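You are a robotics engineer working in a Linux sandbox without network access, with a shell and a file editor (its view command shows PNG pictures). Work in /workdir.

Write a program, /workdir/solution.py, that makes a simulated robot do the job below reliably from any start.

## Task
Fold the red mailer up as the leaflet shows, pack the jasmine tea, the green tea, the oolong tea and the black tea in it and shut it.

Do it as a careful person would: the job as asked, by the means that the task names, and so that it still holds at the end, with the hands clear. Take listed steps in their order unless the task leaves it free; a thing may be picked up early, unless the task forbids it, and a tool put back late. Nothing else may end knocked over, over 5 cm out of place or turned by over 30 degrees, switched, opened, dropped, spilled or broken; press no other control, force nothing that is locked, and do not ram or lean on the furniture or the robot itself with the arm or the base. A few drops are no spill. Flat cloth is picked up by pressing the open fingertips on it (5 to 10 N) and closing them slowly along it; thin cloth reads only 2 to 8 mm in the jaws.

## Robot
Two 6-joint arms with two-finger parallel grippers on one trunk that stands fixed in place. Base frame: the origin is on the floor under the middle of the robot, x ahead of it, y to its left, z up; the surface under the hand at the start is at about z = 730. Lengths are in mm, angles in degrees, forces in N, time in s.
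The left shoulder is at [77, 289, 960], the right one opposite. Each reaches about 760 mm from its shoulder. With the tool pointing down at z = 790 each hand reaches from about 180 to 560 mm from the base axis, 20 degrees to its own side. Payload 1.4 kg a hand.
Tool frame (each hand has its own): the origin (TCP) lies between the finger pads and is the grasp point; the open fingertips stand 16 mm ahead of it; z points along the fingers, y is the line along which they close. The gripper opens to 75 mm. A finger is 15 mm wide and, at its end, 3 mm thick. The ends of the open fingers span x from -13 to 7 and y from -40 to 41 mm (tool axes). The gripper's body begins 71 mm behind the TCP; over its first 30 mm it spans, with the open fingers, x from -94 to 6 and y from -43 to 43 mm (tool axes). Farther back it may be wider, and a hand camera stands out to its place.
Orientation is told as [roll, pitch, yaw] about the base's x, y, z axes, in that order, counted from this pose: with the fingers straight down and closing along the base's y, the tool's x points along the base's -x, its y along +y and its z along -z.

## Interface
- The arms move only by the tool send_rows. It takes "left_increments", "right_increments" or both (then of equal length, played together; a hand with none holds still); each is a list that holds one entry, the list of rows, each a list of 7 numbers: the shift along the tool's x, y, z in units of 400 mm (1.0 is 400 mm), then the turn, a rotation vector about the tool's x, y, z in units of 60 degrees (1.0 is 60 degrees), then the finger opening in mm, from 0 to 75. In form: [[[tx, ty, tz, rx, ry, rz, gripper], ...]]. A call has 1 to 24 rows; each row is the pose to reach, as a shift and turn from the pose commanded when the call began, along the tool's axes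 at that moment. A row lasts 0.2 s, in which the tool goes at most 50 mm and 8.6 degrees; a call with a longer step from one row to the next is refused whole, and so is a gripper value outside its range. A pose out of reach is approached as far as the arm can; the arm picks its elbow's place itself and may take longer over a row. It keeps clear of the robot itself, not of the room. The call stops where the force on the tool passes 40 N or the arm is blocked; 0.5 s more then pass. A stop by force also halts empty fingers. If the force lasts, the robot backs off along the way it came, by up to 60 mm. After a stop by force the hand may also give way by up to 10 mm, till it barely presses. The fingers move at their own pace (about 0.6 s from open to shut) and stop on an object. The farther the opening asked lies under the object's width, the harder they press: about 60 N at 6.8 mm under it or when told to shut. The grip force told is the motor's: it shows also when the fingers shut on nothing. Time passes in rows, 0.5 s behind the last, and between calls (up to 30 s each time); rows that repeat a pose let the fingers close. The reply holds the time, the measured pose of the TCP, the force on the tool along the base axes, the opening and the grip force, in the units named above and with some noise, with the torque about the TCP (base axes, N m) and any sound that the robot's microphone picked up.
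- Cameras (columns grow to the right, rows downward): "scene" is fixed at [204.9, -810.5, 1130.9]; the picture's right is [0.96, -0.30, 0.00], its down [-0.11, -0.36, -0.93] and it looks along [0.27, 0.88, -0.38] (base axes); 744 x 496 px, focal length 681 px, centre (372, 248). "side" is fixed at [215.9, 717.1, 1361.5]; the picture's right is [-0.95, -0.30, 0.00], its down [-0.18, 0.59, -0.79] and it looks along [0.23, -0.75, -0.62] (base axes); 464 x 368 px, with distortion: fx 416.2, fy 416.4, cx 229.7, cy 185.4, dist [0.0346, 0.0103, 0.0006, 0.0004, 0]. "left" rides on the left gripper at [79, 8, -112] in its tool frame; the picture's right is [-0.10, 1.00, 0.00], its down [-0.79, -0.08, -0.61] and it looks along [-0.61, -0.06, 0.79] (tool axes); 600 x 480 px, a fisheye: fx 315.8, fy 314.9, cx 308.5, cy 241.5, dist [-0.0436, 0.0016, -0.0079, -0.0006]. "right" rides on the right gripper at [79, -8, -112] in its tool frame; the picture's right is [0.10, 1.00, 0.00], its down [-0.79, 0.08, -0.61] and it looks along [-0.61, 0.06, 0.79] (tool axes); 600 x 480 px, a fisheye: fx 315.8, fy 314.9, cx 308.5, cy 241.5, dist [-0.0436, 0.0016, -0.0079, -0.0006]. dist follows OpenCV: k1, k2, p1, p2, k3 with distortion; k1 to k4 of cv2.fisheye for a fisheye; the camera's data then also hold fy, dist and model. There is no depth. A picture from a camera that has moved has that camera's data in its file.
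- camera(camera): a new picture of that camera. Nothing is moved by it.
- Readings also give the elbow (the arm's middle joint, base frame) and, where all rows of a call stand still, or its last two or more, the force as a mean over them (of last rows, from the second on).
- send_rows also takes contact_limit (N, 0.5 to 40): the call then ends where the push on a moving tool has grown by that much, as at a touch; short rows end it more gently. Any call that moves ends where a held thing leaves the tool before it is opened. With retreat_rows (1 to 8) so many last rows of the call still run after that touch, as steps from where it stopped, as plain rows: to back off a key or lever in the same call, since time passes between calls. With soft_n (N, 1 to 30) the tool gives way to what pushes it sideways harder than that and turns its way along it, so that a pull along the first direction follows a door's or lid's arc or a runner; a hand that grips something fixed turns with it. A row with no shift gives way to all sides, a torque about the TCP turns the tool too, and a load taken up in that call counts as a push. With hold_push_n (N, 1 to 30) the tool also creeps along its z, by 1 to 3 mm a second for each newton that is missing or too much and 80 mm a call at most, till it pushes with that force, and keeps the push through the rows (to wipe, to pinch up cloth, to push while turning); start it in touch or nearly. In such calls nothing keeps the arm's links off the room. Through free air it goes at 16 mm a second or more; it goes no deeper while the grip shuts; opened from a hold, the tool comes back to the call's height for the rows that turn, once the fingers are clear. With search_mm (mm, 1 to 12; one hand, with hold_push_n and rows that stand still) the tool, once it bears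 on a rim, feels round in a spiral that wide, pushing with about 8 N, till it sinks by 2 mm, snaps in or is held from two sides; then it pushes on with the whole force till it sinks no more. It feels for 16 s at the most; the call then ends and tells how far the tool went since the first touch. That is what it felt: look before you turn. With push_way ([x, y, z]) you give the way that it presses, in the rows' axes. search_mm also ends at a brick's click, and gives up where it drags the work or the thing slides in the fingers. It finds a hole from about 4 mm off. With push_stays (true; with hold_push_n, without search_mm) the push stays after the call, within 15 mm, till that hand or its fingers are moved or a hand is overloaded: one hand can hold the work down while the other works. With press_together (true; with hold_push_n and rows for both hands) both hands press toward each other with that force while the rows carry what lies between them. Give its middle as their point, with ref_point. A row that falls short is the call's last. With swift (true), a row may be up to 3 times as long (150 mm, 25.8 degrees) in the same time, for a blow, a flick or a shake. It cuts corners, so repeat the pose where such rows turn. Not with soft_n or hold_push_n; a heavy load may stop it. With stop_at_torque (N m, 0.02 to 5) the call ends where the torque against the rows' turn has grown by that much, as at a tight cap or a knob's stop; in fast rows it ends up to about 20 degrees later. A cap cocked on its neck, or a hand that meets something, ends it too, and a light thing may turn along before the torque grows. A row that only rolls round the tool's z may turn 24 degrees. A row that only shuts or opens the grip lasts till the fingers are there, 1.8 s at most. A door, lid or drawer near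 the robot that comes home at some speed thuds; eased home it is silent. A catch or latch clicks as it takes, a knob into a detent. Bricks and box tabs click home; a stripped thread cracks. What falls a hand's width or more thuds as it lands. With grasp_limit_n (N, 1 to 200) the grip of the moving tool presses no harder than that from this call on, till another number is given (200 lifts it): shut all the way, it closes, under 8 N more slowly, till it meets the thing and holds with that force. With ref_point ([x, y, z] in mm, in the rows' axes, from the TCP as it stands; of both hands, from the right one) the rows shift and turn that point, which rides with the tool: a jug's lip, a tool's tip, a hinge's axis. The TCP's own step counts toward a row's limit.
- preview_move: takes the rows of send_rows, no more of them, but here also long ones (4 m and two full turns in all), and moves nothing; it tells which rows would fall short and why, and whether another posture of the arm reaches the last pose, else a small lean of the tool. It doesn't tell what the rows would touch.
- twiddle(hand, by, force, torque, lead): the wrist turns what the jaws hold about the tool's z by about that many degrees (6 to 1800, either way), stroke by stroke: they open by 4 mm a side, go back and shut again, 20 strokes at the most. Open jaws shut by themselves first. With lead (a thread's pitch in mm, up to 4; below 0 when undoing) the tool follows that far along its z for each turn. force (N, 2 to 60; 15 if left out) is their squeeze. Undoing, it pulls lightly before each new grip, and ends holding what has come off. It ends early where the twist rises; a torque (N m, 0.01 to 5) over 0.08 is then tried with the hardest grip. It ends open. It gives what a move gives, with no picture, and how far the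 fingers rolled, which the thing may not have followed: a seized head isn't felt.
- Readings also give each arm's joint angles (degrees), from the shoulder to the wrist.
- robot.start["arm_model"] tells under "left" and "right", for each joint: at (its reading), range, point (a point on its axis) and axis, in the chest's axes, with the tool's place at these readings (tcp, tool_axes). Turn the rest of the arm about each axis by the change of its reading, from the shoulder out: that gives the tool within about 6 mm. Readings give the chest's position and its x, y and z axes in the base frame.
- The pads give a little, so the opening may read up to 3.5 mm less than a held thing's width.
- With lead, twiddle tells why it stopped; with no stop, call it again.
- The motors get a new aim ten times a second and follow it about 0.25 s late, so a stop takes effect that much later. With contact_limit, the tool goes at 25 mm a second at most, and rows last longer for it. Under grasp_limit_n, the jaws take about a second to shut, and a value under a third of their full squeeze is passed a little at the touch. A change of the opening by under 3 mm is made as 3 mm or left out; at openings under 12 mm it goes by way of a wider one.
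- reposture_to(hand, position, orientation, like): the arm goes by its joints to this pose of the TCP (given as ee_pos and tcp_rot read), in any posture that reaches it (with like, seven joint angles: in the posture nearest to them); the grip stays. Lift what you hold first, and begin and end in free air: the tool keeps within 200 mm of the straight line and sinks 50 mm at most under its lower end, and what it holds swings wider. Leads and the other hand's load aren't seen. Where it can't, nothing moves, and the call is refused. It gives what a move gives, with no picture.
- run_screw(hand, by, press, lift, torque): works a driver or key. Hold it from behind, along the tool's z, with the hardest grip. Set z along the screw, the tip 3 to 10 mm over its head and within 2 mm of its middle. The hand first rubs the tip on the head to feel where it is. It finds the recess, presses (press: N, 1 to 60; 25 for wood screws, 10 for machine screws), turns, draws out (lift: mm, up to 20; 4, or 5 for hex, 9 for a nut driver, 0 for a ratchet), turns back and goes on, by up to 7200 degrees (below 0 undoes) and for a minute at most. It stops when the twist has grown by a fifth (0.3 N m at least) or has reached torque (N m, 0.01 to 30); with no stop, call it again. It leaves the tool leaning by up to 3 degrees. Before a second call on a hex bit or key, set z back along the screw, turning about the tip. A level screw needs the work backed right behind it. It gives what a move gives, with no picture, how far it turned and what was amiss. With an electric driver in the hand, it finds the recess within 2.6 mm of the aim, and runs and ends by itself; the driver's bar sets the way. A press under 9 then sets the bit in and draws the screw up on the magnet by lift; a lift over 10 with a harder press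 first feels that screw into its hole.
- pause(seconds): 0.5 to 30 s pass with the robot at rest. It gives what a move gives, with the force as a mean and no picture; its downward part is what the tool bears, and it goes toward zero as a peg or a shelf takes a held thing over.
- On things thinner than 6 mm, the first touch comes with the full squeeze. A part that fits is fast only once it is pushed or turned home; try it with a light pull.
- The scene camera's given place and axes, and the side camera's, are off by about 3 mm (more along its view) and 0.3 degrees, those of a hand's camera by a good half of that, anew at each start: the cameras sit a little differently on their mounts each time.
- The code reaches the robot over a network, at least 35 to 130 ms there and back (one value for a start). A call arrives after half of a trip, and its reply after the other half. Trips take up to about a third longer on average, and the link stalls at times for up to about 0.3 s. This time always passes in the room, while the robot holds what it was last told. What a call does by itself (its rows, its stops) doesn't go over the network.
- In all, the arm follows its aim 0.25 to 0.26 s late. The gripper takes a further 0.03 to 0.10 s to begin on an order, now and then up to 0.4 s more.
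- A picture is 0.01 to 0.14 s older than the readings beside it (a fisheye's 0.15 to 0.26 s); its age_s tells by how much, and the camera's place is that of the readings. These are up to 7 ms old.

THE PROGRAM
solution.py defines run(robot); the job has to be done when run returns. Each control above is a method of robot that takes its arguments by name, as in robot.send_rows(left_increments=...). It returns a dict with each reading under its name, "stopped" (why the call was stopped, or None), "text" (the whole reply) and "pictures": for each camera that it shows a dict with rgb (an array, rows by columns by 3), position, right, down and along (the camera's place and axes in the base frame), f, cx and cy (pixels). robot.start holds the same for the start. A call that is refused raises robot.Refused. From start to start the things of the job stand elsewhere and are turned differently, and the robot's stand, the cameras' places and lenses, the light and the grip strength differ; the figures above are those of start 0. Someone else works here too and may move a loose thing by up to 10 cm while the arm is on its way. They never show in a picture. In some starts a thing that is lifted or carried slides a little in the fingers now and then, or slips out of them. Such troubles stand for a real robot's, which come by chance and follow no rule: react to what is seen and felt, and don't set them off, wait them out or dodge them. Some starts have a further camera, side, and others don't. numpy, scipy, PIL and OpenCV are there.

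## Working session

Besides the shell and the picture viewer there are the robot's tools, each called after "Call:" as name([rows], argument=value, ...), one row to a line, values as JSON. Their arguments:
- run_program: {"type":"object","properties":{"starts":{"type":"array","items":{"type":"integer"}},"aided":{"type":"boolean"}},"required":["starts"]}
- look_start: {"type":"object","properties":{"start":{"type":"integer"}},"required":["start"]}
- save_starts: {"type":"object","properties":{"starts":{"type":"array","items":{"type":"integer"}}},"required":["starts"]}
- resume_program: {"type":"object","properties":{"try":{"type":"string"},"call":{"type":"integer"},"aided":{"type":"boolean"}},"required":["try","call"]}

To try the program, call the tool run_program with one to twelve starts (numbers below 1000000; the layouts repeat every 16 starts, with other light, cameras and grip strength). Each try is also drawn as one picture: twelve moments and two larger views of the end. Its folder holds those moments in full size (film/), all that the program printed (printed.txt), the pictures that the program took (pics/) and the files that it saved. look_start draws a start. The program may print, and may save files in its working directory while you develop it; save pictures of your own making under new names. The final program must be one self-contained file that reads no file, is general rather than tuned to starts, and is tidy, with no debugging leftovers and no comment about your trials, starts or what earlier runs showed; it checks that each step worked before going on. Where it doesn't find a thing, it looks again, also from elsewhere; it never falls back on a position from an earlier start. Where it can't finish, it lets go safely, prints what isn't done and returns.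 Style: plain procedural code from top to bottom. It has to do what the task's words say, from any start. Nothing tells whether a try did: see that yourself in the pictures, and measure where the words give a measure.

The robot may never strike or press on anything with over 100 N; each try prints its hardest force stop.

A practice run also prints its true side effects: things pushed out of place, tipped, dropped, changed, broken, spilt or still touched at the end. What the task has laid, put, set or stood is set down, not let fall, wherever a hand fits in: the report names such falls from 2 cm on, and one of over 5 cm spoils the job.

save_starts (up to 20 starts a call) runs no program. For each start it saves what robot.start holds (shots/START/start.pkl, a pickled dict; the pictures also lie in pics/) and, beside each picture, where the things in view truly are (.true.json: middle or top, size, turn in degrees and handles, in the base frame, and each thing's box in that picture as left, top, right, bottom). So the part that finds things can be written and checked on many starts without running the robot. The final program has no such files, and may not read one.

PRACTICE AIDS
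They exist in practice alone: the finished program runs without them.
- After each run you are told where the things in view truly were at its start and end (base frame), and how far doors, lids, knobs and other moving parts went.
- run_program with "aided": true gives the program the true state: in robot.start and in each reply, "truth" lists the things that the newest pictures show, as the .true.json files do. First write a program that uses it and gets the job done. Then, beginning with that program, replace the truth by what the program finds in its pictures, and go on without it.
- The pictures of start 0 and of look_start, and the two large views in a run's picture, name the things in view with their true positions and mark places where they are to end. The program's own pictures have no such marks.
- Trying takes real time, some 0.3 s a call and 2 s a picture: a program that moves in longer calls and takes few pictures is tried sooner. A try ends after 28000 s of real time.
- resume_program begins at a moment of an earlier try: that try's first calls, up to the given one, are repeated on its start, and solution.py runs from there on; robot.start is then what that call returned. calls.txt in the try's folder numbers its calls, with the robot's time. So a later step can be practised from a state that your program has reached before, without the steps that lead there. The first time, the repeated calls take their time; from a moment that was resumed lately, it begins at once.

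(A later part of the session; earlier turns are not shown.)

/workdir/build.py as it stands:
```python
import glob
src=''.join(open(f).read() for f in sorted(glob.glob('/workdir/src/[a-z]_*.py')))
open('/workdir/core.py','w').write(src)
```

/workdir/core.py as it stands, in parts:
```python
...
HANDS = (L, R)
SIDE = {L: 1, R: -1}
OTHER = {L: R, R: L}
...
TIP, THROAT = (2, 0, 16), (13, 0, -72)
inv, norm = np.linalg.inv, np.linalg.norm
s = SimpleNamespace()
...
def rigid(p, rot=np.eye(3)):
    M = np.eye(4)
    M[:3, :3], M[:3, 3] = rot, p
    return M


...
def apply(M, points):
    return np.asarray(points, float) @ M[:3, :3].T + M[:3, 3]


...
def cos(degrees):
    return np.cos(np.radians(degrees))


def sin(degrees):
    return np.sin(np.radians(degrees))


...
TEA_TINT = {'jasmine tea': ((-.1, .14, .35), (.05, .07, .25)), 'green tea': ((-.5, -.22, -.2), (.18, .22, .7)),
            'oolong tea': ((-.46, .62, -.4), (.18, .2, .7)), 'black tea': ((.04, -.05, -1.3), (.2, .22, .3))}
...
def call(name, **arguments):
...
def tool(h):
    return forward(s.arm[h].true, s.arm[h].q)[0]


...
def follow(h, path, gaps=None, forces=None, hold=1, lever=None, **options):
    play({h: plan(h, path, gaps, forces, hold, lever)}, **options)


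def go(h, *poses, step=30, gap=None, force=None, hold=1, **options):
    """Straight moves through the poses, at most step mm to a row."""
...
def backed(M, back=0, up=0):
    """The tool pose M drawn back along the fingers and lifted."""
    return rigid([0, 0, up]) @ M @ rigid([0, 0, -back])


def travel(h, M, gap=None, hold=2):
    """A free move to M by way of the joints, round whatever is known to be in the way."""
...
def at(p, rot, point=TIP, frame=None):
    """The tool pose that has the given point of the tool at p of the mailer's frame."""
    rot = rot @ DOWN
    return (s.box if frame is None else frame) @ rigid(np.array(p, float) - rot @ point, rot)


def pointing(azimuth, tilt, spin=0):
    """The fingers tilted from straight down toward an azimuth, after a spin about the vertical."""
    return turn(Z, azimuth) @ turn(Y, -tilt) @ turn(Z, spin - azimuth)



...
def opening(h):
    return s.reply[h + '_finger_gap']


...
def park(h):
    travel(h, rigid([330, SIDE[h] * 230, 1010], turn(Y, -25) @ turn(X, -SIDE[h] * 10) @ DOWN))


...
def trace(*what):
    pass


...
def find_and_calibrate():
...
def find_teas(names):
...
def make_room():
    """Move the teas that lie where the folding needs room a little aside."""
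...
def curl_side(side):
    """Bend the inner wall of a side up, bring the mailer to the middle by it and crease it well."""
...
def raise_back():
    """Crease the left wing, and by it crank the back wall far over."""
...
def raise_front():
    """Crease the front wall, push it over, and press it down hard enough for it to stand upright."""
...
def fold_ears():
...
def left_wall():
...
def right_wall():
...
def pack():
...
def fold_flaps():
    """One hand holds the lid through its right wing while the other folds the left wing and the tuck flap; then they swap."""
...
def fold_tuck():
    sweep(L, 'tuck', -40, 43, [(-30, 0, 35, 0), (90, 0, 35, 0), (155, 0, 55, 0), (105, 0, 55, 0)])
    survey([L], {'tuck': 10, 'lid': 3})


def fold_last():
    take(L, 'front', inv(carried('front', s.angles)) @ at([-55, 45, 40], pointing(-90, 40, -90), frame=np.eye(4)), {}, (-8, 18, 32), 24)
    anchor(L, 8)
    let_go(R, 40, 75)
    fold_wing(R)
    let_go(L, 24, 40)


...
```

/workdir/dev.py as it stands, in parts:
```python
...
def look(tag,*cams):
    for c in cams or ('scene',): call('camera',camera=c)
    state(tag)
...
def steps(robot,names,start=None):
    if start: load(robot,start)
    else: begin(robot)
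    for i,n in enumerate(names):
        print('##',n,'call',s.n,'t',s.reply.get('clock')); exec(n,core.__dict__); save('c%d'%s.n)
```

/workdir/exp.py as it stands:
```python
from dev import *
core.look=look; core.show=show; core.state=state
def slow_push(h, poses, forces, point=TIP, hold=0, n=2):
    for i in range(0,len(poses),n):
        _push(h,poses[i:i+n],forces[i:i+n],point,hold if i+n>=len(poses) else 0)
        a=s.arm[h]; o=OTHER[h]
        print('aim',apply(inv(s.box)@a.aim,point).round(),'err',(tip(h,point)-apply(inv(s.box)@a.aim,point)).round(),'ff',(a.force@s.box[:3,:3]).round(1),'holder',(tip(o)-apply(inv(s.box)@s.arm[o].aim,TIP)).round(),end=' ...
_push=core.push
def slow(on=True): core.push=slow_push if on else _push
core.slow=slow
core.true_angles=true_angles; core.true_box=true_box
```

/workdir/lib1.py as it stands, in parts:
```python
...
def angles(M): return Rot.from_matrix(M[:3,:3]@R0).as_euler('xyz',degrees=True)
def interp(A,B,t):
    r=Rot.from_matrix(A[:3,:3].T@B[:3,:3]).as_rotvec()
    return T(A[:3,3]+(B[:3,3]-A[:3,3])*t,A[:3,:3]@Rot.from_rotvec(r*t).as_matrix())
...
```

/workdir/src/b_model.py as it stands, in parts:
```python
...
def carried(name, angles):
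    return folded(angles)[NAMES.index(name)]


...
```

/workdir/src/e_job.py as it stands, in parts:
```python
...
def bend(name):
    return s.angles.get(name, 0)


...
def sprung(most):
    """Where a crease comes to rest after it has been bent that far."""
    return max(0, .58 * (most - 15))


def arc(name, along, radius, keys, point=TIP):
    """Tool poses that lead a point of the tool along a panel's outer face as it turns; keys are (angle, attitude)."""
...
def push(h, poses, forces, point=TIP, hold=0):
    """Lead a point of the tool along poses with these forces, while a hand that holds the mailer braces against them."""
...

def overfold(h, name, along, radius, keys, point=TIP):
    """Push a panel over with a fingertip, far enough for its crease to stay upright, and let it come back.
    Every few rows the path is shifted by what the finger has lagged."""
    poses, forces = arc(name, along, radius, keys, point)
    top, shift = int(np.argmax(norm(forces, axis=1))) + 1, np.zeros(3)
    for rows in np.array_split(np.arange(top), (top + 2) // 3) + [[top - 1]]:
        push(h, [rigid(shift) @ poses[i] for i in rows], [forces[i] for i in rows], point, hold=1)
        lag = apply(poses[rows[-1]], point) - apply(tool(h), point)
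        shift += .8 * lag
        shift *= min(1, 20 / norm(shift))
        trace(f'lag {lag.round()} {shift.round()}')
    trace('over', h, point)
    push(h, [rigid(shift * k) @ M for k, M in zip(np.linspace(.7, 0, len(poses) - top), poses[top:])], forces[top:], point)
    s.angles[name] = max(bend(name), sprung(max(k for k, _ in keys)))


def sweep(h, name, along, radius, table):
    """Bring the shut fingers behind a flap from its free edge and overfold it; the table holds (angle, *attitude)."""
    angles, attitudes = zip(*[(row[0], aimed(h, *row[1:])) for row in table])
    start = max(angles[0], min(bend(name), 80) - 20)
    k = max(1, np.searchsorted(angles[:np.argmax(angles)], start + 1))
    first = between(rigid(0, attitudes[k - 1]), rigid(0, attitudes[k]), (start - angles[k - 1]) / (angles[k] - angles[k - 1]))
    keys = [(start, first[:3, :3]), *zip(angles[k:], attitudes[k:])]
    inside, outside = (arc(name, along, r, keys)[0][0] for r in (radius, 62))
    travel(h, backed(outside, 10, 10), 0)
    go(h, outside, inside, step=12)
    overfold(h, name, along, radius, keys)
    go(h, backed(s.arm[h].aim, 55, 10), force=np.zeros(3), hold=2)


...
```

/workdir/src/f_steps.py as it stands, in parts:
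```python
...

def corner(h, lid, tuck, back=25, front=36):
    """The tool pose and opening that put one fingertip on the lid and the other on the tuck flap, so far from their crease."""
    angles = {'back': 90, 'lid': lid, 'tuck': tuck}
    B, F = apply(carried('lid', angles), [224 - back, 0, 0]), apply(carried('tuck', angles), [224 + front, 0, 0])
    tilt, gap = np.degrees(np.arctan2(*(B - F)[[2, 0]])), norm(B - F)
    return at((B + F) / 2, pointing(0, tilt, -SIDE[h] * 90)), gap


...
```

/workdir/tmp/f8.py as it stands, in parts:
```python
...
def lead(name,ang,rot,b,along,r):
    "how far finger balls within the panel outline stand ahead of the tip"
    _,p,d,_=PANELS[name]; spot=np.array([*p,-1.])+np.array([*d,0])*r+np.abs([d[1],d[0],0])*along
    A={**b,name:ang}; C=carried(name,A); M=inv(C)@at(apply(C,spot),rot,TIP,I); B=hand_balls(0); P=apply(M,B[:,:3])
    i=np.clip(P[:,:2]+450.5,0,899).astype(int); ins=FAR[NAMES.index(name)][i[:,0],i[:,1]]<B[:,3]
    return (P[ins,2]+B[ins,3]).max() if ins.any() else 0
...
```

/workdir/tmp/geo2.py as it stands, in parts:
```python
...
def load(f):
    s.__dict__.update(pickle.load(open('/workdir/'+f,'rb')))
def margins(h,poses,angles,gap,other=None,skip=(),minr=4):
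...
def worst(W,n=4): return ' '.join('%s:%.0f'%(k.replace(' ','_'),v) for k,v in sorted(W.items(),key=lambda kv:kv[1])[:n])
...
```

Call:
resume_program(try="098_start6", call=570, aided=true)

```text
start 6: the program ran to its end; ended at 906 s after 19 calls; force stops 0; side effects: present lid is still touched; present flap is still touched; tea green does not stay where it was left; tea black does not stay where it was left; tea jasmine does not stay where it was left; tea oolong does not stay where it was left; picture: runs/099_start6/film.png
truly, at the start (base frame, mm): red mailer middle [377.0, -31.0, 731.0], turned -88.0 degrees; jasmine tea middle [469.0, 258.0, 740.0], turned -90.0 degrees; red mailer inside top [381.0, -31.0, 732.0], turned -88.0 degrees; green tea middle [577.0, -320.0, 740.0], turned -141.0 degrees; oolong tea middle [625.0, 261.0, 740.0], turned 128.0 degrees; black tea middle [279.0, -320.0, 740.0], turned -158.0 degrees; red mailer right outer wall middle [381.0, -153.0, 731.0], turned to -0.0 degrees (shut 90.0, open 0.0); red mailer right wall top middle [382.0, -185.0, 731.0], turned to 0.0 degrees (shut 90.0, open 0.0); red mailer right front ear middle [296.0, -148.0, 731.0], turned to -0.0 degrees (shut 90.0, open 0.0); red mailer right inner wall middle [383.0, -216.0, 731.0], turned to 0.0 degrees (shut 90.0, open 0.0); red mailer left front ear middle [289.0, 80.0, 731.0], turned to -0.0 degrees (shut 90.0, open 0.0); red mailer right back ear middle [464.0, -142.0, 731.0], turned to 0.0 degrees (shut 90.0, open 0.0); red mailer front wall middle [291.0, -34.0, 731.0], turned to 0.0 degrees (shut 90.0, open 0.0); red mailer left outer wall middle [373.0, 90.0, 731.0], turned to -0.0 degrees (shut 90.0, open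 0.0); red mailer left wall top middle [371.0, 122.0, 731.0], turned to 0.0 degrees (shut 90.0, open 0.0); red mailer back wall middle [462.0, -28.0, 731.0], turned to -0.0 degrees (shut 90.0, open 0.0)
truly, at the end (base frame, mm): red mailer middle [368.0, 173.0, 903.0], turned -1.0 degrees; red mailer inside top [368.0, 177.0, 904.0], turned -1.0 degrees; green tea middle [386.0, 198.0, 940.0], turned -2.0 degrees; oolong tea middle [317.0, 199.0, 911.0], turned 179.0 degrees; red mailer lid middle [329.0, 253.0, 997.0], turned to -2.8 degrees (shut 90.0, open 0.0); red mailer tuck flap middle [305.0, 241.0, 1054.0], turned to 83.4 degrees (shut 90.0, open 0.0); red mailer left lid wing middle [251.0, 233.0, 970.0], turned to 90.5 degrees (shut 90.0, open 0.0); red mailer right lid wing middle [402.0, 230.0, 1035.0], turned to 89.5 degrees (shut 90.0, open 0.0); red mailer back wall middle [361.0, 234.0, 921.0], turned to 88.6 degrees (shut 90.0, open 0.0); red mailer left wall top middle [263.0, 184.0, 921.0], turned to 85.3 degrees (shut 90.0, open 0.0); red mailer right wall top middle [428.0, 181.0, 992.0], turned to 80.3 degrees (shut 90.0, open 0.0); red mailer left back ear middle [278.0, 211.0, 889.0], turned to 89.5 degrees (shut 90.0, open 0.0); red mailer left inner wall middle [277.0, 179.0, 896.0], turned to 94.0 degrees (shut 90.0, open 0.0); red mailer left outer wall middle [272.0, 179.0, 893.0], turned to 89.5 degrees (shut 90.0, open 0.0); red mailer front wall middle [353.0, 123.0, 937.0], turned to 90.6 degrees (shut 90.0, open 0.0); red mailer right inner wall middle [435.0, 177.0, 965.0], turned to 98.9 degrees (shut 90.0, open 0.0)
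truly, parts that move: red mailer right outer wall turns from 90 (shut) to 0 (open) degrees: -0 at the start, -0 to 89.6 on the way, 89.6 at the end; red mailer right wall top turns from 90 (shut) to 0 (open) degrees: 0 at the start, 0 to 80.4 on the way, 80.3 at the end; red mailer right front ear turns from 90 (shut) to 0 (open) degrees: -0 at the start, -0 to 89.5 on the way, 89.5 at the end; red mailer right inner wall turns from 90 (shut) to 0 (open) degrees: 0 at the start, 0 to 98.9 on the way, 98.9 at the end; red mailer left front ear turns from 90 (shut) to 0 (open) degrees: -0 at the start, -0 to 89.5 on the way, 89.5 at the end; red mailer right back ear turns from 90 (shut) to 0 (open) degrees: 0 at the start, 0 to 89.5 on the way, 89.5 at the end; red mailer front wall turns from 90 (shut) to 0 (open) degrees: 0 at the start, 0 to 91.3 on the way, 90.6 at the end; red mailer left outer wall turns from 90 (shut) to 0 (open) degrees: -0 at the start, -0 to 89.6 on the way, 89.5 at the end
## s.mute=["ear","inner","top","outer","front","back"]; look("a",L); shut(L); look("b",L,"side"); park(L); call("pause",seconds=5); look("end","scene",L) call 570 t 865.3
a T 391 -2 -6  rw=90 lw=91 tuck=86
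lid l [ 31.8   0.9 139.2] g 74.2 0.2 F [-3.4, 7.1, -0.3]  T 372 -1 -5  rw=90 lid=7 lw=91 tuck=86
lid l [ 13.1  -0.2 130.3] g 74.2 0.3 F [-6.1, 6.5, -0.9]  T 356 1 -6  rw=90 lid=8 lw=91 tuck=86
lid l [ -5.4  -0.9 110.9] g 74.2 0.2 F [-6.3, 6.5, 0.2]  T 334 3 -6  rw=90 lid=5 lw=91 tuck=86
pinched l [-25.2   2.1 100.6] g 46.8 36.9 F [0.6, -2.1, 2.2]  T 318 3 -7 1 rw=90 lid=16 lw=91 tuck=108
entered l [-26.5   0.3  94.3] g 46.8 36.1 F [-1.9, -0.5, 8.8]  T 327 -2 -5  rw=90 lid=36 lw=91 tuck=109
opened l [-21.7  -3.1 101.2] g 46.8 37.5 F [-4.4, 2.0, 6.7]  T 331 -3 -7 2 rw=90 lid=6 lw=91 tuck=87
pressed l [16.9 -7.1 88.1] g 46.8 37.3 F [4.9, -0.5, 13.2]  T 339 -5 -6 37 rw=90 lid=48 lw=91 tuck=87
free l [-53.8   4.9 114. ] g 46.8 36.8 F [-0.1, -0.8, -5.6]  T 287 11 -6 8 rw=90 lid=4 lw=91 tuck=87
b T 287 11 -6 8 rw=90 lid=4 lw=91 tuck=87
end T 368 173 89 25 rw=90 lid=-3 lw=90 tuck=83
CHECKPOINT c589 call 589
```

```bash
cd /workdir; python - <<'E'
t=open('src/f_steps.py').read()
i=t.index("def corner(")
t=t[:i]+'''def corner(h, lid, tuck, tilt, slack=0, radius=35):
    """The tool pose and opening that put the near fingertip on the tuck flap and the far finger behind the lid."""
    front = apply(carried('tuck', {'back': 90, 'lid': lid, 'tuck': tuck}), [224 + radius, 0, 0])
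    inner, lean = 180 - tuck - lid + tilt, max(0, lid - tilt)
    gap = radius * (sin(inner) + cos(inner) * sin(lean) / cos(lean)) + 2 + slack
    return at(front, pointing(0, tilt, -SIDE[h] * 90), (2, -SIDE[h] * gap / 2, 16)), gap


def on_lid(h, lid, tilt, gap, back=33):
    """The tool pose that puts the far fingertip on the lid."""
    B = apply(carried('lid', {'back': 90, 'lid': lid}), [224 - back, 0, 0])
    return at(B, pointing(0, tilt, -SIDE[h] * 90), (2, SIDE[h] * gap / 2, 16))


def shut(h):
    """Pinch the tuck flap toward the lid, carry both down till the flap is behind the front wall, and press the lid home."""
    park(OTHER[h])
    M, gap = corner(h, 0, 75, 18, 22)
    travel(h, backed(M, 25), gap, hold=3)
    poses, gaps = zip(*[corner(h, lid, tuck, 18, slack) for lid, tuck, slack in (
        (0, 75, 22), (1, 90, 20), (2, 100, 18), (4, 110, 14), (6, 120, 9), (8, 128, 4), (10, 135, 0))])
    follow(h, poses, gaps, -Z * 5, hold=3, grasp_limit_n=20)
    trace('pinched', h)
    for part in ((15, 20, 25, 30), (35, 40, 45, 50), (55, 60, 65, 70)):
        poses, gaps = zip(*[corner(h, lid, 135, np.interp(lid, [10, 70], [18, 48])) for lid in part])
        follow(h, poses, [opening(h)], -Z * 2, hold=1)
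        trace(f'carried {apply(inv(s.box) @ poses[-1], TIP)}', h)
    follow(h, [on_lid(h, 71 + k, 44 - 5.5 * k, gap) for k, gap in enumerate(np.linspace(28, 48, 9))], 48, hold=0)
    trace('opened', h)
    follow(h, [on_lid(h, lid, 0, 48) for lid in (82, 86, 90)], forces=-Z * 8, lever=(2, SIDE[h] * 24, 16), hold=4)
    trace('pressed', h, (2, SIDE[h] * 24, 16))
    go(h, backed(s.arm[h].aim, up=60), force=[np.zeros(3)], step=10, hold=3)
    trace('free', h)
'''
open('src/f_steps.py','w').write(t)
E
python build.py; cd tmp; cat > t1.py <<'E'
from geo2 import *
load('runs/098_start6/c570.pkl')
base={**s.angles,'back':90,'front':90,'lid':0,'left wing':90,'right wing':90,'tuck':80}
for h in HANDS:
  for k in ((0,75,18,22),(4,110,18,14),(10,135,18),(40,135,33),(70,135,48)):
    M,g=corner(h,*k); print(h,k,round(g),worst(margins(h,[backed(M,25 if k[0]==0 else 0)],{**base,'lid':k[0],'tuck':k[1]},g,None,('lid','tuck'))))
  print(apply(inv(s.box)@M,(2,SIDE[h]*g/2,16)),apply(inv(s.box)@on_lid(h,71,44,28),(2,SIDE[h]*14,16)))
E
OMP_NUM_THREADS=1 python t1.py; cd ..; cat > solution.py <<'E'
import sys; sys.path.insert(0,'/workdir')
from exp import *
@guarded
def run(robot):
    steps(robot,['s.mute=["ear","inner","top","outer","front","back"]; look("a",L); shut(L); look("b",L,"side"); call("pause",seconds=5); look("end","scene",L)'],'/workdir/runs/098_start6/c570.pkl')
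E
```

```text
left (0, 75, 18, 22) 53 reach:13 j4:15 j3:51 j6:66
left (4, 110, 18, 14) 51 reach:25 j4:27 right_wing:54 tuck:55
left (10, 135, 18) 30 reach:31 j4:32 tuck:34 lid:34
left (40, 135, 33) 27 tuck:29 lid:29 right_wing:33 front:60
left (70, 135, 48) 29 front:12 tuck:30 lid:31 right_wing:33
[-14.   0.  86.] [-16.   0.  85.]
right (0, 75, 18, 22) 53 reach:8 j4:11 j3:46 tuck:69
right (4, 110, 18, 14) 51 reach:21 j4:23 left_wing:54 tuck:55
right (10, 135, 18) 30 reach:27 j4:28 tuck:34 lid:34
right (40, 135, 33) 27 tuck:29 lid:29 left_wing:33 j4:51
right (70, 135, 48) 29 front:12 tuck:30 lid:31 left_wing:33
[-14.   0.  86.] [-16.   0.  85.]
```

Call:
resume_program(try="098_start6", call=570, aided=true)

```text
start 6: the program ran to its end; ended at 900 s after 16 calls; force stops 0; side effects: none; picture: runs/100_start6/film.png
truly, at the start (base frame, mm): red mailer middle [377.0, -31.0, 731.0], turned -88.0 degrees; jasmine tea middle [469.0, 258.0, 740.0], turned -90.0 degrees; red mailer inside top [381.0, -31.0, 732.0], turned -88.0 degrees; green tea middle [577.0, -320.0, 740.0], turned -141.0 degrees; oolong tea middle [625.0, 261.0, 740.0], turned 128.0 degrees; black tea middle [279.0, -320.0, 740.0], turned -158.0 degrees; red mailer right outer wall middle [381.0, -153.0, 731.0], turned to -0.0 degrees (shut 90.0, open 0.0); red mailer right wall top middle [382.0, -185.0, 731.0], turned to 0.0 degrees (shut 90.0, open 0.0); red mailer right front ear middle [296.0, -148.0, 731.0], turned to -0.0 degrees (shut 90.0, open 0.0); red mailer right inner wall middle [383.0, -216.0, 731.0], turned to 0.0 degrees (shut 90.0, open 0.0); red mailer left front ear middle [289.0, 80.0, 731.0], turned to -0.0 degrees (shut 90.0, open 0.0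); red mailer right back ear middle [464.0, -142.0, 731.0], turned to 0.0 degrees (shut 90.0, open 0.0); red mailer front wall middle [291.0, -34.0, 731.0], turned to 0.0 degrees (shut 90.0, open 0.0); red mailer left outer wall middle [373.0, 90.0, 731.0], turned to -0.0 degrees (shut 90.0, open 0.0); red mailer left wall top middle [371.0, 122.0, 731.0], turned to 0.0 degrees (shut 90.0, open 0.0); red mailer back wall middle [462.0, -28.0, 731.0], turned to -0.0 degrees (shut 90.0, open 0.0)
truly, at the end (base frame, mm): red mailer middle [427.0, -2.0, 731.0], turned -96.0 degrees; jasmine tea middle [427.0, 29.0, 742.0], turned -95.0 degrees; red mailer inside top [431.0, -2.0, 732.0], turned -96.0 degrees; green tea middle [412.0, -36.0, 762.0], turned -94.0 degrees; oolong tea middle [424.0, 29.0, 762.0], turned 85.0 degrees; black tea middle [411.0, -36.0, 742.0], turned -93.0 degrees; red mailer tuck flap middle [411.0, 0.0, 878.0], turned to 86.2 degrees (shut 90.0, open 0.0); red mailer front wall middle [371.0, 4.0, 760.0], turned to 90.1 degrees (shut 90.0, open 0.0); red mailer lid middle [459.0, -5.0, 839.0], turned to 26.6 degrees (shut 90.0, open 0.0); red mailer right lid wing middle [431.0, -85.0, 830.0], turned to 89.8 degrees (shut 90.0, open 0.0); red mailer left lid wing middle [447.0, 79.0, 830.0], turned to 90.8 degrees (shut 90.0, open 0.0); red mailer right wall top middle [418.0, -91.0, 790.0], turned to 80.3 degrees (shut 90.0, open 0.0); red mailer left wall top middle [436.0, 87.0, 790.0], turned to 85.3 degrees (shut 90.0, open 0.0); red mailer right inner wall middle [418.0, -88.0, 762.0], turned to 98.9 degrees (shut 90.0, open 0.0); red mailer right outer wall middle [418.0, -94.0, 761.0], turned to 89.6 degrees (shut 90.0, open 0.0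); red mailer left inner wall middle [435.0, 84.0, 761.0], turned to 93.9 degrees (shut 90.0, open 0.0)
truly, parts that move: red mailer right outer wall turns from 90 (shut) to 0 (open) degrees: -0 at the start, -0 to 89.6 on the way, 89.6 at the end; red mailer right wall top turns from 90 (shut) to 0 (open) degrees: 0 at the start, 0 to 80.3 on the way, 80.3 at the end; red mailer right front ear turns from 90 (shut) to 0 (open) degrees: -0 at the start, -0 to 89.5 on the way, 89.5 at the end; red mailer right inner wall turns from 90 (shut) to 0 (open) degrees: 0 at the start, 0 to 98.9 on the way, 98.9 at the end; red mailer left front ear turns from 90 (shut) to 0 (open) degrees: -0 at the start, -0 to -0 on the way, -0 at the end; red mailer right back ear turns from 90 (shut) to 0 (open) degrees: 0 at the start, 0 to 0 on the way, 0 at the end; red mailer front wall turns from 90 (shut) to 0 (open) degrees: 0 at the start, 0 to 90.4 on the way, 90.1 at the end; red mailer left outer wall turns from 90 (shut) to 0 (open) degrees: -0 at the start, -0 to 89.5 on the way, 89.5 at the end
## s.mute=["ear","inner","top","outer","front","back"]; look("a",L); shut(L); look("b",L,"side"); call("pause",seconds=5); look("end","scene",L) call 570 t 865.3
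a T 391 -2 -6  rw=90 lw=91
pinched l [ 40.3   0.2 161.6] g 31.6 1.3 F [4.0, -4.0, 9.3]  T 391 -1 -6  rw=90 lw=91 tuck=112
carried [  3.1   0.  127.1] l [ 16.1   0.9 154.7] g 31.6 1.6 F [2.3, -3.3, 7.5]  T 391 -1 -6  rw=90 lid=13 lw=91 tuck=111
carried [-14.9   0.  103.4] l [ -0.9   1.3 143.6] g 31.9 3.1 F [-1.5, 0.1, 11.5]  T 391 -1 -6  rw=90 lid=25 lw=91 tuck=112
carried [-23.2   0.   75.6] l [-30.2   4.4  63.1] g 31.4 0.0 F [0.8, -0.5, 2.4]  T 425 -1 -6  rw=90 lid=35 lw=91 tuck=86
opened l [-42.   -2.2  68. ] g 48.4 0.1 F [-5.7, 5.5, -0.1]  T 427 -2 -6  rw=90 lid=32 lw=91 tuck=102
pressed l [-35.9   7.5  35.8] g 48.2 0.0 F [-0.2, 0.7, 2.9]  T 427 -2 -6  lid=37 lw=91 tuck=104
free l [-48.4  -1.1 116.8] g 48.4 0.0 F [0.2, 0.6, -3.6]  T 427 -2 -6  rw=90 lid=27 lw=91 tuck=86
b T 427 -2 -6  rw=90 lid=27 lw=91 tuck=86
end T 427 -2 -6  rw=90 lid=27 lw=91 tuck=86
CHECKPOINT c586 call 586
```

```bash
cd /workdir; python - <<'E'
t=open('src/e_job.py').read()
old=t[t.index("def overfold("):t.index("def sweep(")]
new='''def lead(h, poses, forces, point=TIP):
    """Push along poses, and every few rows shift the path by what the finger has lagged. Tells the last shift."""
    shift = np.zeros(3)
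    for rows in np.array_split(np.arange(len(poses)), (len(poses) + 2) // 3) + [[-1]]:
        push(h, [rigid(shift) @ poses[i] for i in rows], [forces[i] for i in rows], point, hold=1)
        lag = apply(poses[rows[-1]], point) - apply(tool(h), point)
        shift += .8 * lag
        shift *= min(1, 20 / norm(shift))
        trace(f'lag {lag.round()} {shift.round()}')
    return shift


def overfold(h, name, along, radius, keys, point=TIP):
    """Push a panel over with a fingertip, far enough for its crease to stay upright, and let it come back."""
    poses, forces = arc(name, along, radius, keys, point)
    top = int(np.argmax(norm(forces, axis=1))) + 1
    shift = lead(h, poses[:top], forces[:top], point)
    trace('over', h, point)
    push(h, [rigid(shift * k) @ M for k, M in zip(np.linspace(.7, 0, len(poses) - top), poses[top:])], forces[top:], point)
    s.angles[name] = max(bend(name), sprung(max(k for k, _ in keys)))


'''
t=t.replace(old,new)
open('src/e_job.py','w').write(t)
t=open('src/f_steps.py').read()
a=t.index("    M, gap = corner(h, 0, 75, 18, 22)"); b=t.index("    follow(h, [on_lid(h, 71 + k")
t=t[:a]+'''    rot, point = pointing(0, 18, -SIDE[h] * 90), (2, -SIDE[h] * 27, 16)
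    poses, forces = arc('tuck', 0, 36, [(bend('tuck') - 15, rot), (136, rot)], point)
    travel(h, backed(poses[0], 20), 54, hold=3)
    go(h, poses[0], step=10, grasp_limit_n=20)
    shift = lead(h, poses, [-Z * 1.7 * norm(force) for force in forces], point)
    trace('rammed', h, point)
    poses, gaps = zip(*[corner(h, 0, 136, 18, slack) for slack in (15, 10, 5, 0)])
    follow(h, [rigid(shift) @ M for M in poses], gaps, [s.arm[h].force], hold=3)
    trace('pinched', h)
    for part in ((4, 8, 12, 16), (20, 25, 30, 35), (40, 45, 50, 55), (60, 65, 70)):
        poses, gaps = zip(*[corner(h, lid, 136, np.interp(lid, [10, 70], [18, 48])) for lid in part])
        follow(h, poses, gaps, -Z * 2, hold=1)
        trace(f'carried {apply(inv(s.box) @ poses[-1], TIP)}', h)
'''+t[b:]
open('src/f_steps.py','w').write(t)
E
python build.py
```

```text
(no output)
```

Call:
resume_program(try="098_start6", call=570, aided=true)

```text
start 6: the program ran to its end; ended at 909 s after 22 calls; force stops 0; side effects: none; picture: runs/101_start6/film.png
truly, at the start (base frame, mm): red mailer middle [377.0, -31.0, 731.0], turned -88.0 degrees; jasmine tea middle [469.0, 258.0, 740.0], turned -90.0 degrees; red mailer inside top [381.0, -31.0, 732.0], turned -88.0 degrees; green tea middle [577.0, -320.0, 740.0], turned -141.0 degrees; oolong tea middle [625.0, 261.0, 740.0], turned 128.0 degrees; black tea middle [279.0, -320.0, 740.0], turned -158.0 degrees; red mailer right outer wall middle [381.0, -153.0, 731.0], turned to -0.0 degrees (shut 90.0, open 0.0); red mailer right wall top middle [382.0, -185.0, 731.0], turned to 0.0 degrees (shut 90.0, open 0.0); red mailer right front ear middle [296.0, -148.0, 731.0], turned to -0.0 degrees (shut 90.0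, open 0.0); red mailer right inner wall middle [383.0, -216.0, 731.0], turned to 0.0 degrees (shut 90.0, open 0.0); red mailer left front ear middle [289.0, 80.0, 731.0], turned to -0.0 degrees (shut 90.0, open 0.0); red mailer right back ear middle [464.0, -142.0, 731.0], turned to 0.0 degrees (shut 90.0, open 0.0); red mailer front wall middle [291.0, -34.0, 731.0], turned to 0.0 degrees (shut 90.0, open 0.0); red mailer left outer wall middle [373.0, 90.0, 731.0], turned to -0.0 degrees (shut 90.0, open 0.0); red mailer left wall top middle [371.0, 122.0, 731.0], turned to 0.0 degrees (shut 90.0, open 0.0); red mailer back wall middle [462.0, -28.0, 731.0], turned to -0.0 degrees (shut 90.0, open 0.0)
truly, at the end (base frame, mm): red mailer middle [393.0, -3.0, 731.0], turned -96.0 degrees; red mailer lid middle [393.0, -3.0, 788.0], turned to 91.0 degrees (shut 90.0, open 0.0); red mailer front wall middle [337.0, 3.0, 760.0], turned to 89.1 degrees (shut 90.0, open 0.0); red mailer tuck flap middle [339.0, 3.0, 759.0], turned to 88.7 degrees (shut 90.0, open 0.0); red mailer left wall top middle [402.0, 86.0, 790.0], turned to 85.3 degrees (shut 90.0, open 0.0); red mailer right wall top middle [384.0, -92.0, 790.0], turned to 80.3 degrees (shut 90.0, open 0.0); red mailer left lid wing middle [401.0, 79.0, 766.0], turned to 90.8 degrees (shut 90.0, open 0.0); red mailer right lid wing middle [385.0, -84.0, 766.0], turned to 89.8 degrees (shut 90.0, open 0.0); red mailer left inner wall middle [402.0, 83.0, 761.0], turned to 94.0 degrees (shut 90.0, open 0.0); red mailer left outer wall middle [402.0, 89.0, 761.0], turned to 89.5 degrees (shut 90.0, open 0.0); red mailer right inner wall middle [384.0, -88.0, 762.0], turned to 98.9 degrees (shut 90.0, open 0.0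); red mailer back wall middle [448.0, -8.0, 761.0], turned to 91.3 degrees (shut 90.0, open 0.0); red mailer right outer wall middle [384.0, -94.0, 761.0], turned to 89.6 degrees (shut 90.0, open 0.0)
truly, parts that move: red mailer right outer wall turns from 90 (shut) to 0 (open) degrees: -0 at the start, -0 to 89.6 on the way, 89.6 at the end; red mailer right wall top turns from 90 (shut) to 0 (open) degrees: 0 at the start, 0 to 80.3 on the way, 80.3 at the end; red mailer right front ear turns from 90 (shut) to 0 (open) degrees: -0 at the start, -0 to 89.5 on the way, 89.5 at the end; red mailer right inner wall turns from 90 (shut) to 0 (open) degrees: 0 at the start, 0 to 98.9 on the way, 98.9 at the end; red mailer left front ear turns from 90 (shut) to 0 (open) degrees: -0 at the start, -0 to -0 on the way, -0 at the end; red mailer right back ear turns from 90 (shut) to 0 (open) degrees: 0 at the start, 0 to 89.5 on the way, 89.5 at the end; red mailer front wall turns from 90 (shut) to 0 (open) degrees: 0 at the start, 0 to 90.4 on the way, 89.1 at the end; red mailer left outer wall turns from 90 (shut) to 0 (open) degrees: -0 at the start, -0 to 89.5 on the way, 89.5 at the end
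## s.mute=["ear","inner","top","outer","front","back"]; look("a",L); shut(L); look("b",L,"side"); call("pause",seconds=5); look("end","scene",L) call 570 t 865.3
a T 391 -2 -6  rw=90 lw=91
lag [ 1. -3.  5.] [ 1. -2.  4.] T 391 -1 -6  rw=90 lw=91 tuck=100
lag [ 4. -3.  9.] [ 4. -5. 11.] T 391 -1 -6  rw=90 lid=3 lw=91 tuck=121
lag [7. 1. 7.] [10. -4. 17.] T 391 -2 -6  rw=90 lid=2 lw=91 tuck=134
lag [4. 2. 5.] [10. -2. 17.] T 391 -2 -6  rw=90 lid=-1 lw=91 tuck=134
rammed l [ 30.5  -2.1 140. ] g 54.3 0.2 F [-8.0, 6.9, 0.0]  T 391 -2 -6  rw=90 lid=-1 lw=91 tuck=134
pinched l [ 47.2  -0.2 145. ] g 33.0 1.0 F [8.3, -8.5, 3.2]  T 391 -1 -6  rw=90 lid=2 lw=91 tuck=137
carried [ 21.8   0.  139.4] l [ 22.7   1.4 134. ] g 27.4 1.2 F [7.3, -6.4, 1.1]  T 391 -1 -6  rw=90 lid=16 lw=91 tuck=140
carried [ -1.8   0.  121.5] l [  0.3   2.5 121.6] g 25.2 1.9 F [4.5, -6.0, 1.9]  T 390 0 -6  rw=90 lid=33 lw=91 tuck=139
carried [-17.5   0.   96.6] l [-20.2   2.8  92.8] g 27.2 2.0 F [-0.5, -0.4, 5.4]  T 390 0 -6  rw=90 lid=57 lw=91 tuck=134
carried [-22.8   0.   75.7] l [-26.7   3.1  72.3] g 27.2 1.5 F [-1.5, -0.3, 5.0]  T 391 -1 -6  rw=90 lid=72 lw=91 tuck=132
opened l [-35.   -0.6  72.1] g 48.4 1.3 F [-4.6, 4.9, 1.5]  T 393 -3 -6  rw=90 lid=78 lw=91 tuck=100
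pressed l [-13.7  -0.9  56.4] g 48.4 0.1 F [3.0, -2.3, 12.4]  T 393 -3 -6  rw=90 lid=91 lw=91 tuck=93
free l [-43.7   4.  118.1] g 48.4 0.1 F [-0.3, 0.6, -2.9]  T 393 -3 -6  rw=90 lid=91 lw=91 tuck=89
b T 393 -3 -6  rw=90 lid=91 lw=91 tuck=89
end T 393 -3 -6  rw=90 lid=91 lw=91 tuck=89
CHECKPOINT c592 call 592
```

View /workdir/runs/101_start6/film.png

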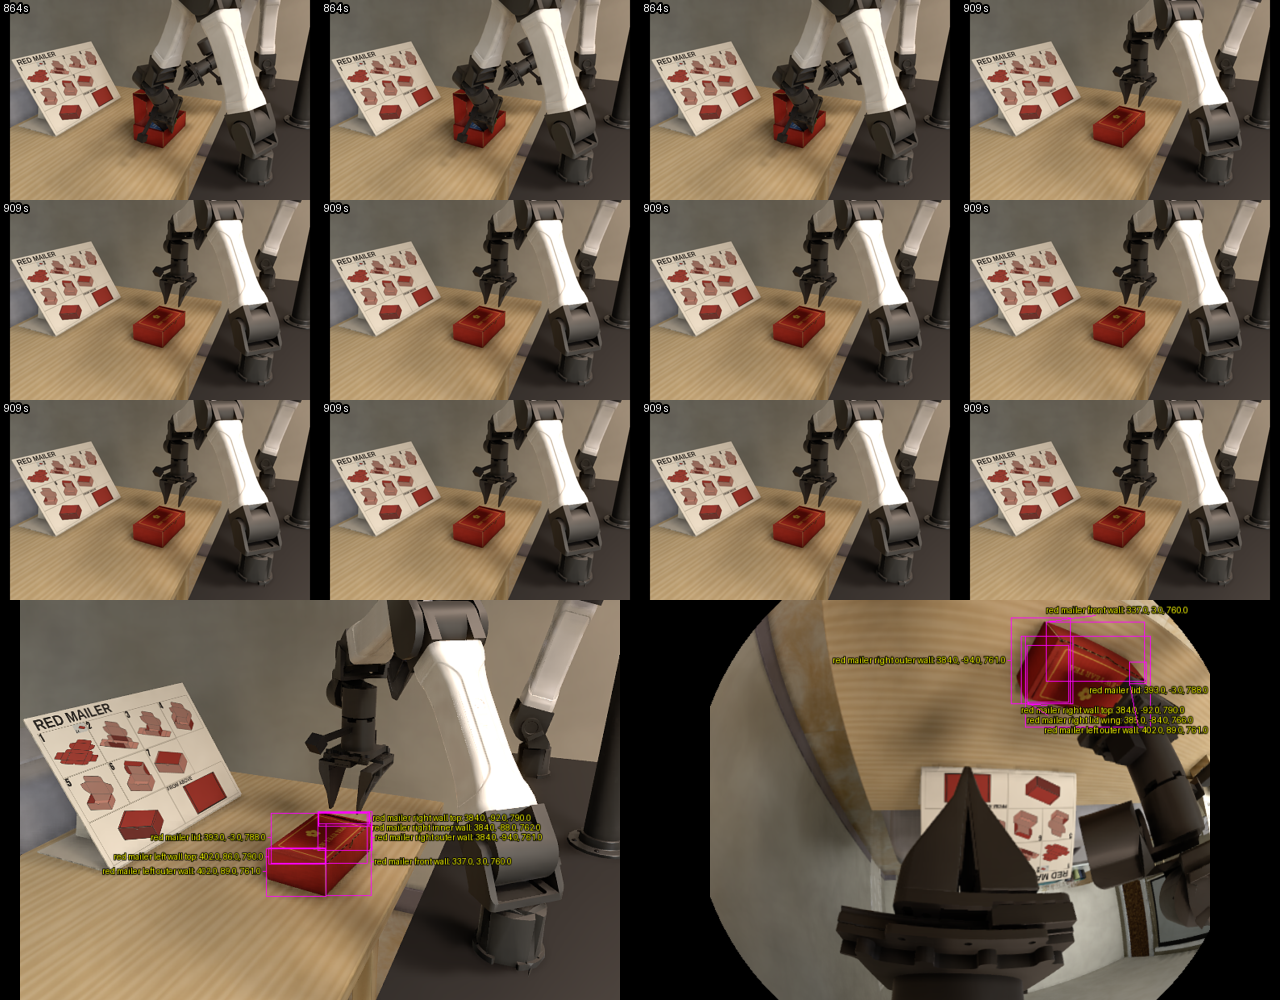

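```bash
cd /workdir; mkdir -p old/v101; cp src/*.py old/v101/
```

```text
(no output)
```

```bash
cd /workdir; sed -i "/trace(f'lag /d" src/e_job.py; python build.py; cat > solution.py <<'E'
import sys; sys.path.insert(0,'/workdir')
from exp import *
ALL='find_and_calibrate(); find_teas(TEA_TINT); make_room(); curl_side(s.first); curl_side(OTHER[s.first]); raise_back(); raise_front(); fold_ears(); left_wall(); right_wall(); pack(); fold_flaps(); fold_tuck(); fold_last(); shut(L)'.split('; ')
@guarded
def run(robot):
    try: steps(robot,ALL)
    finally: print('\n'*20)
E
```

```text
(no output)
```

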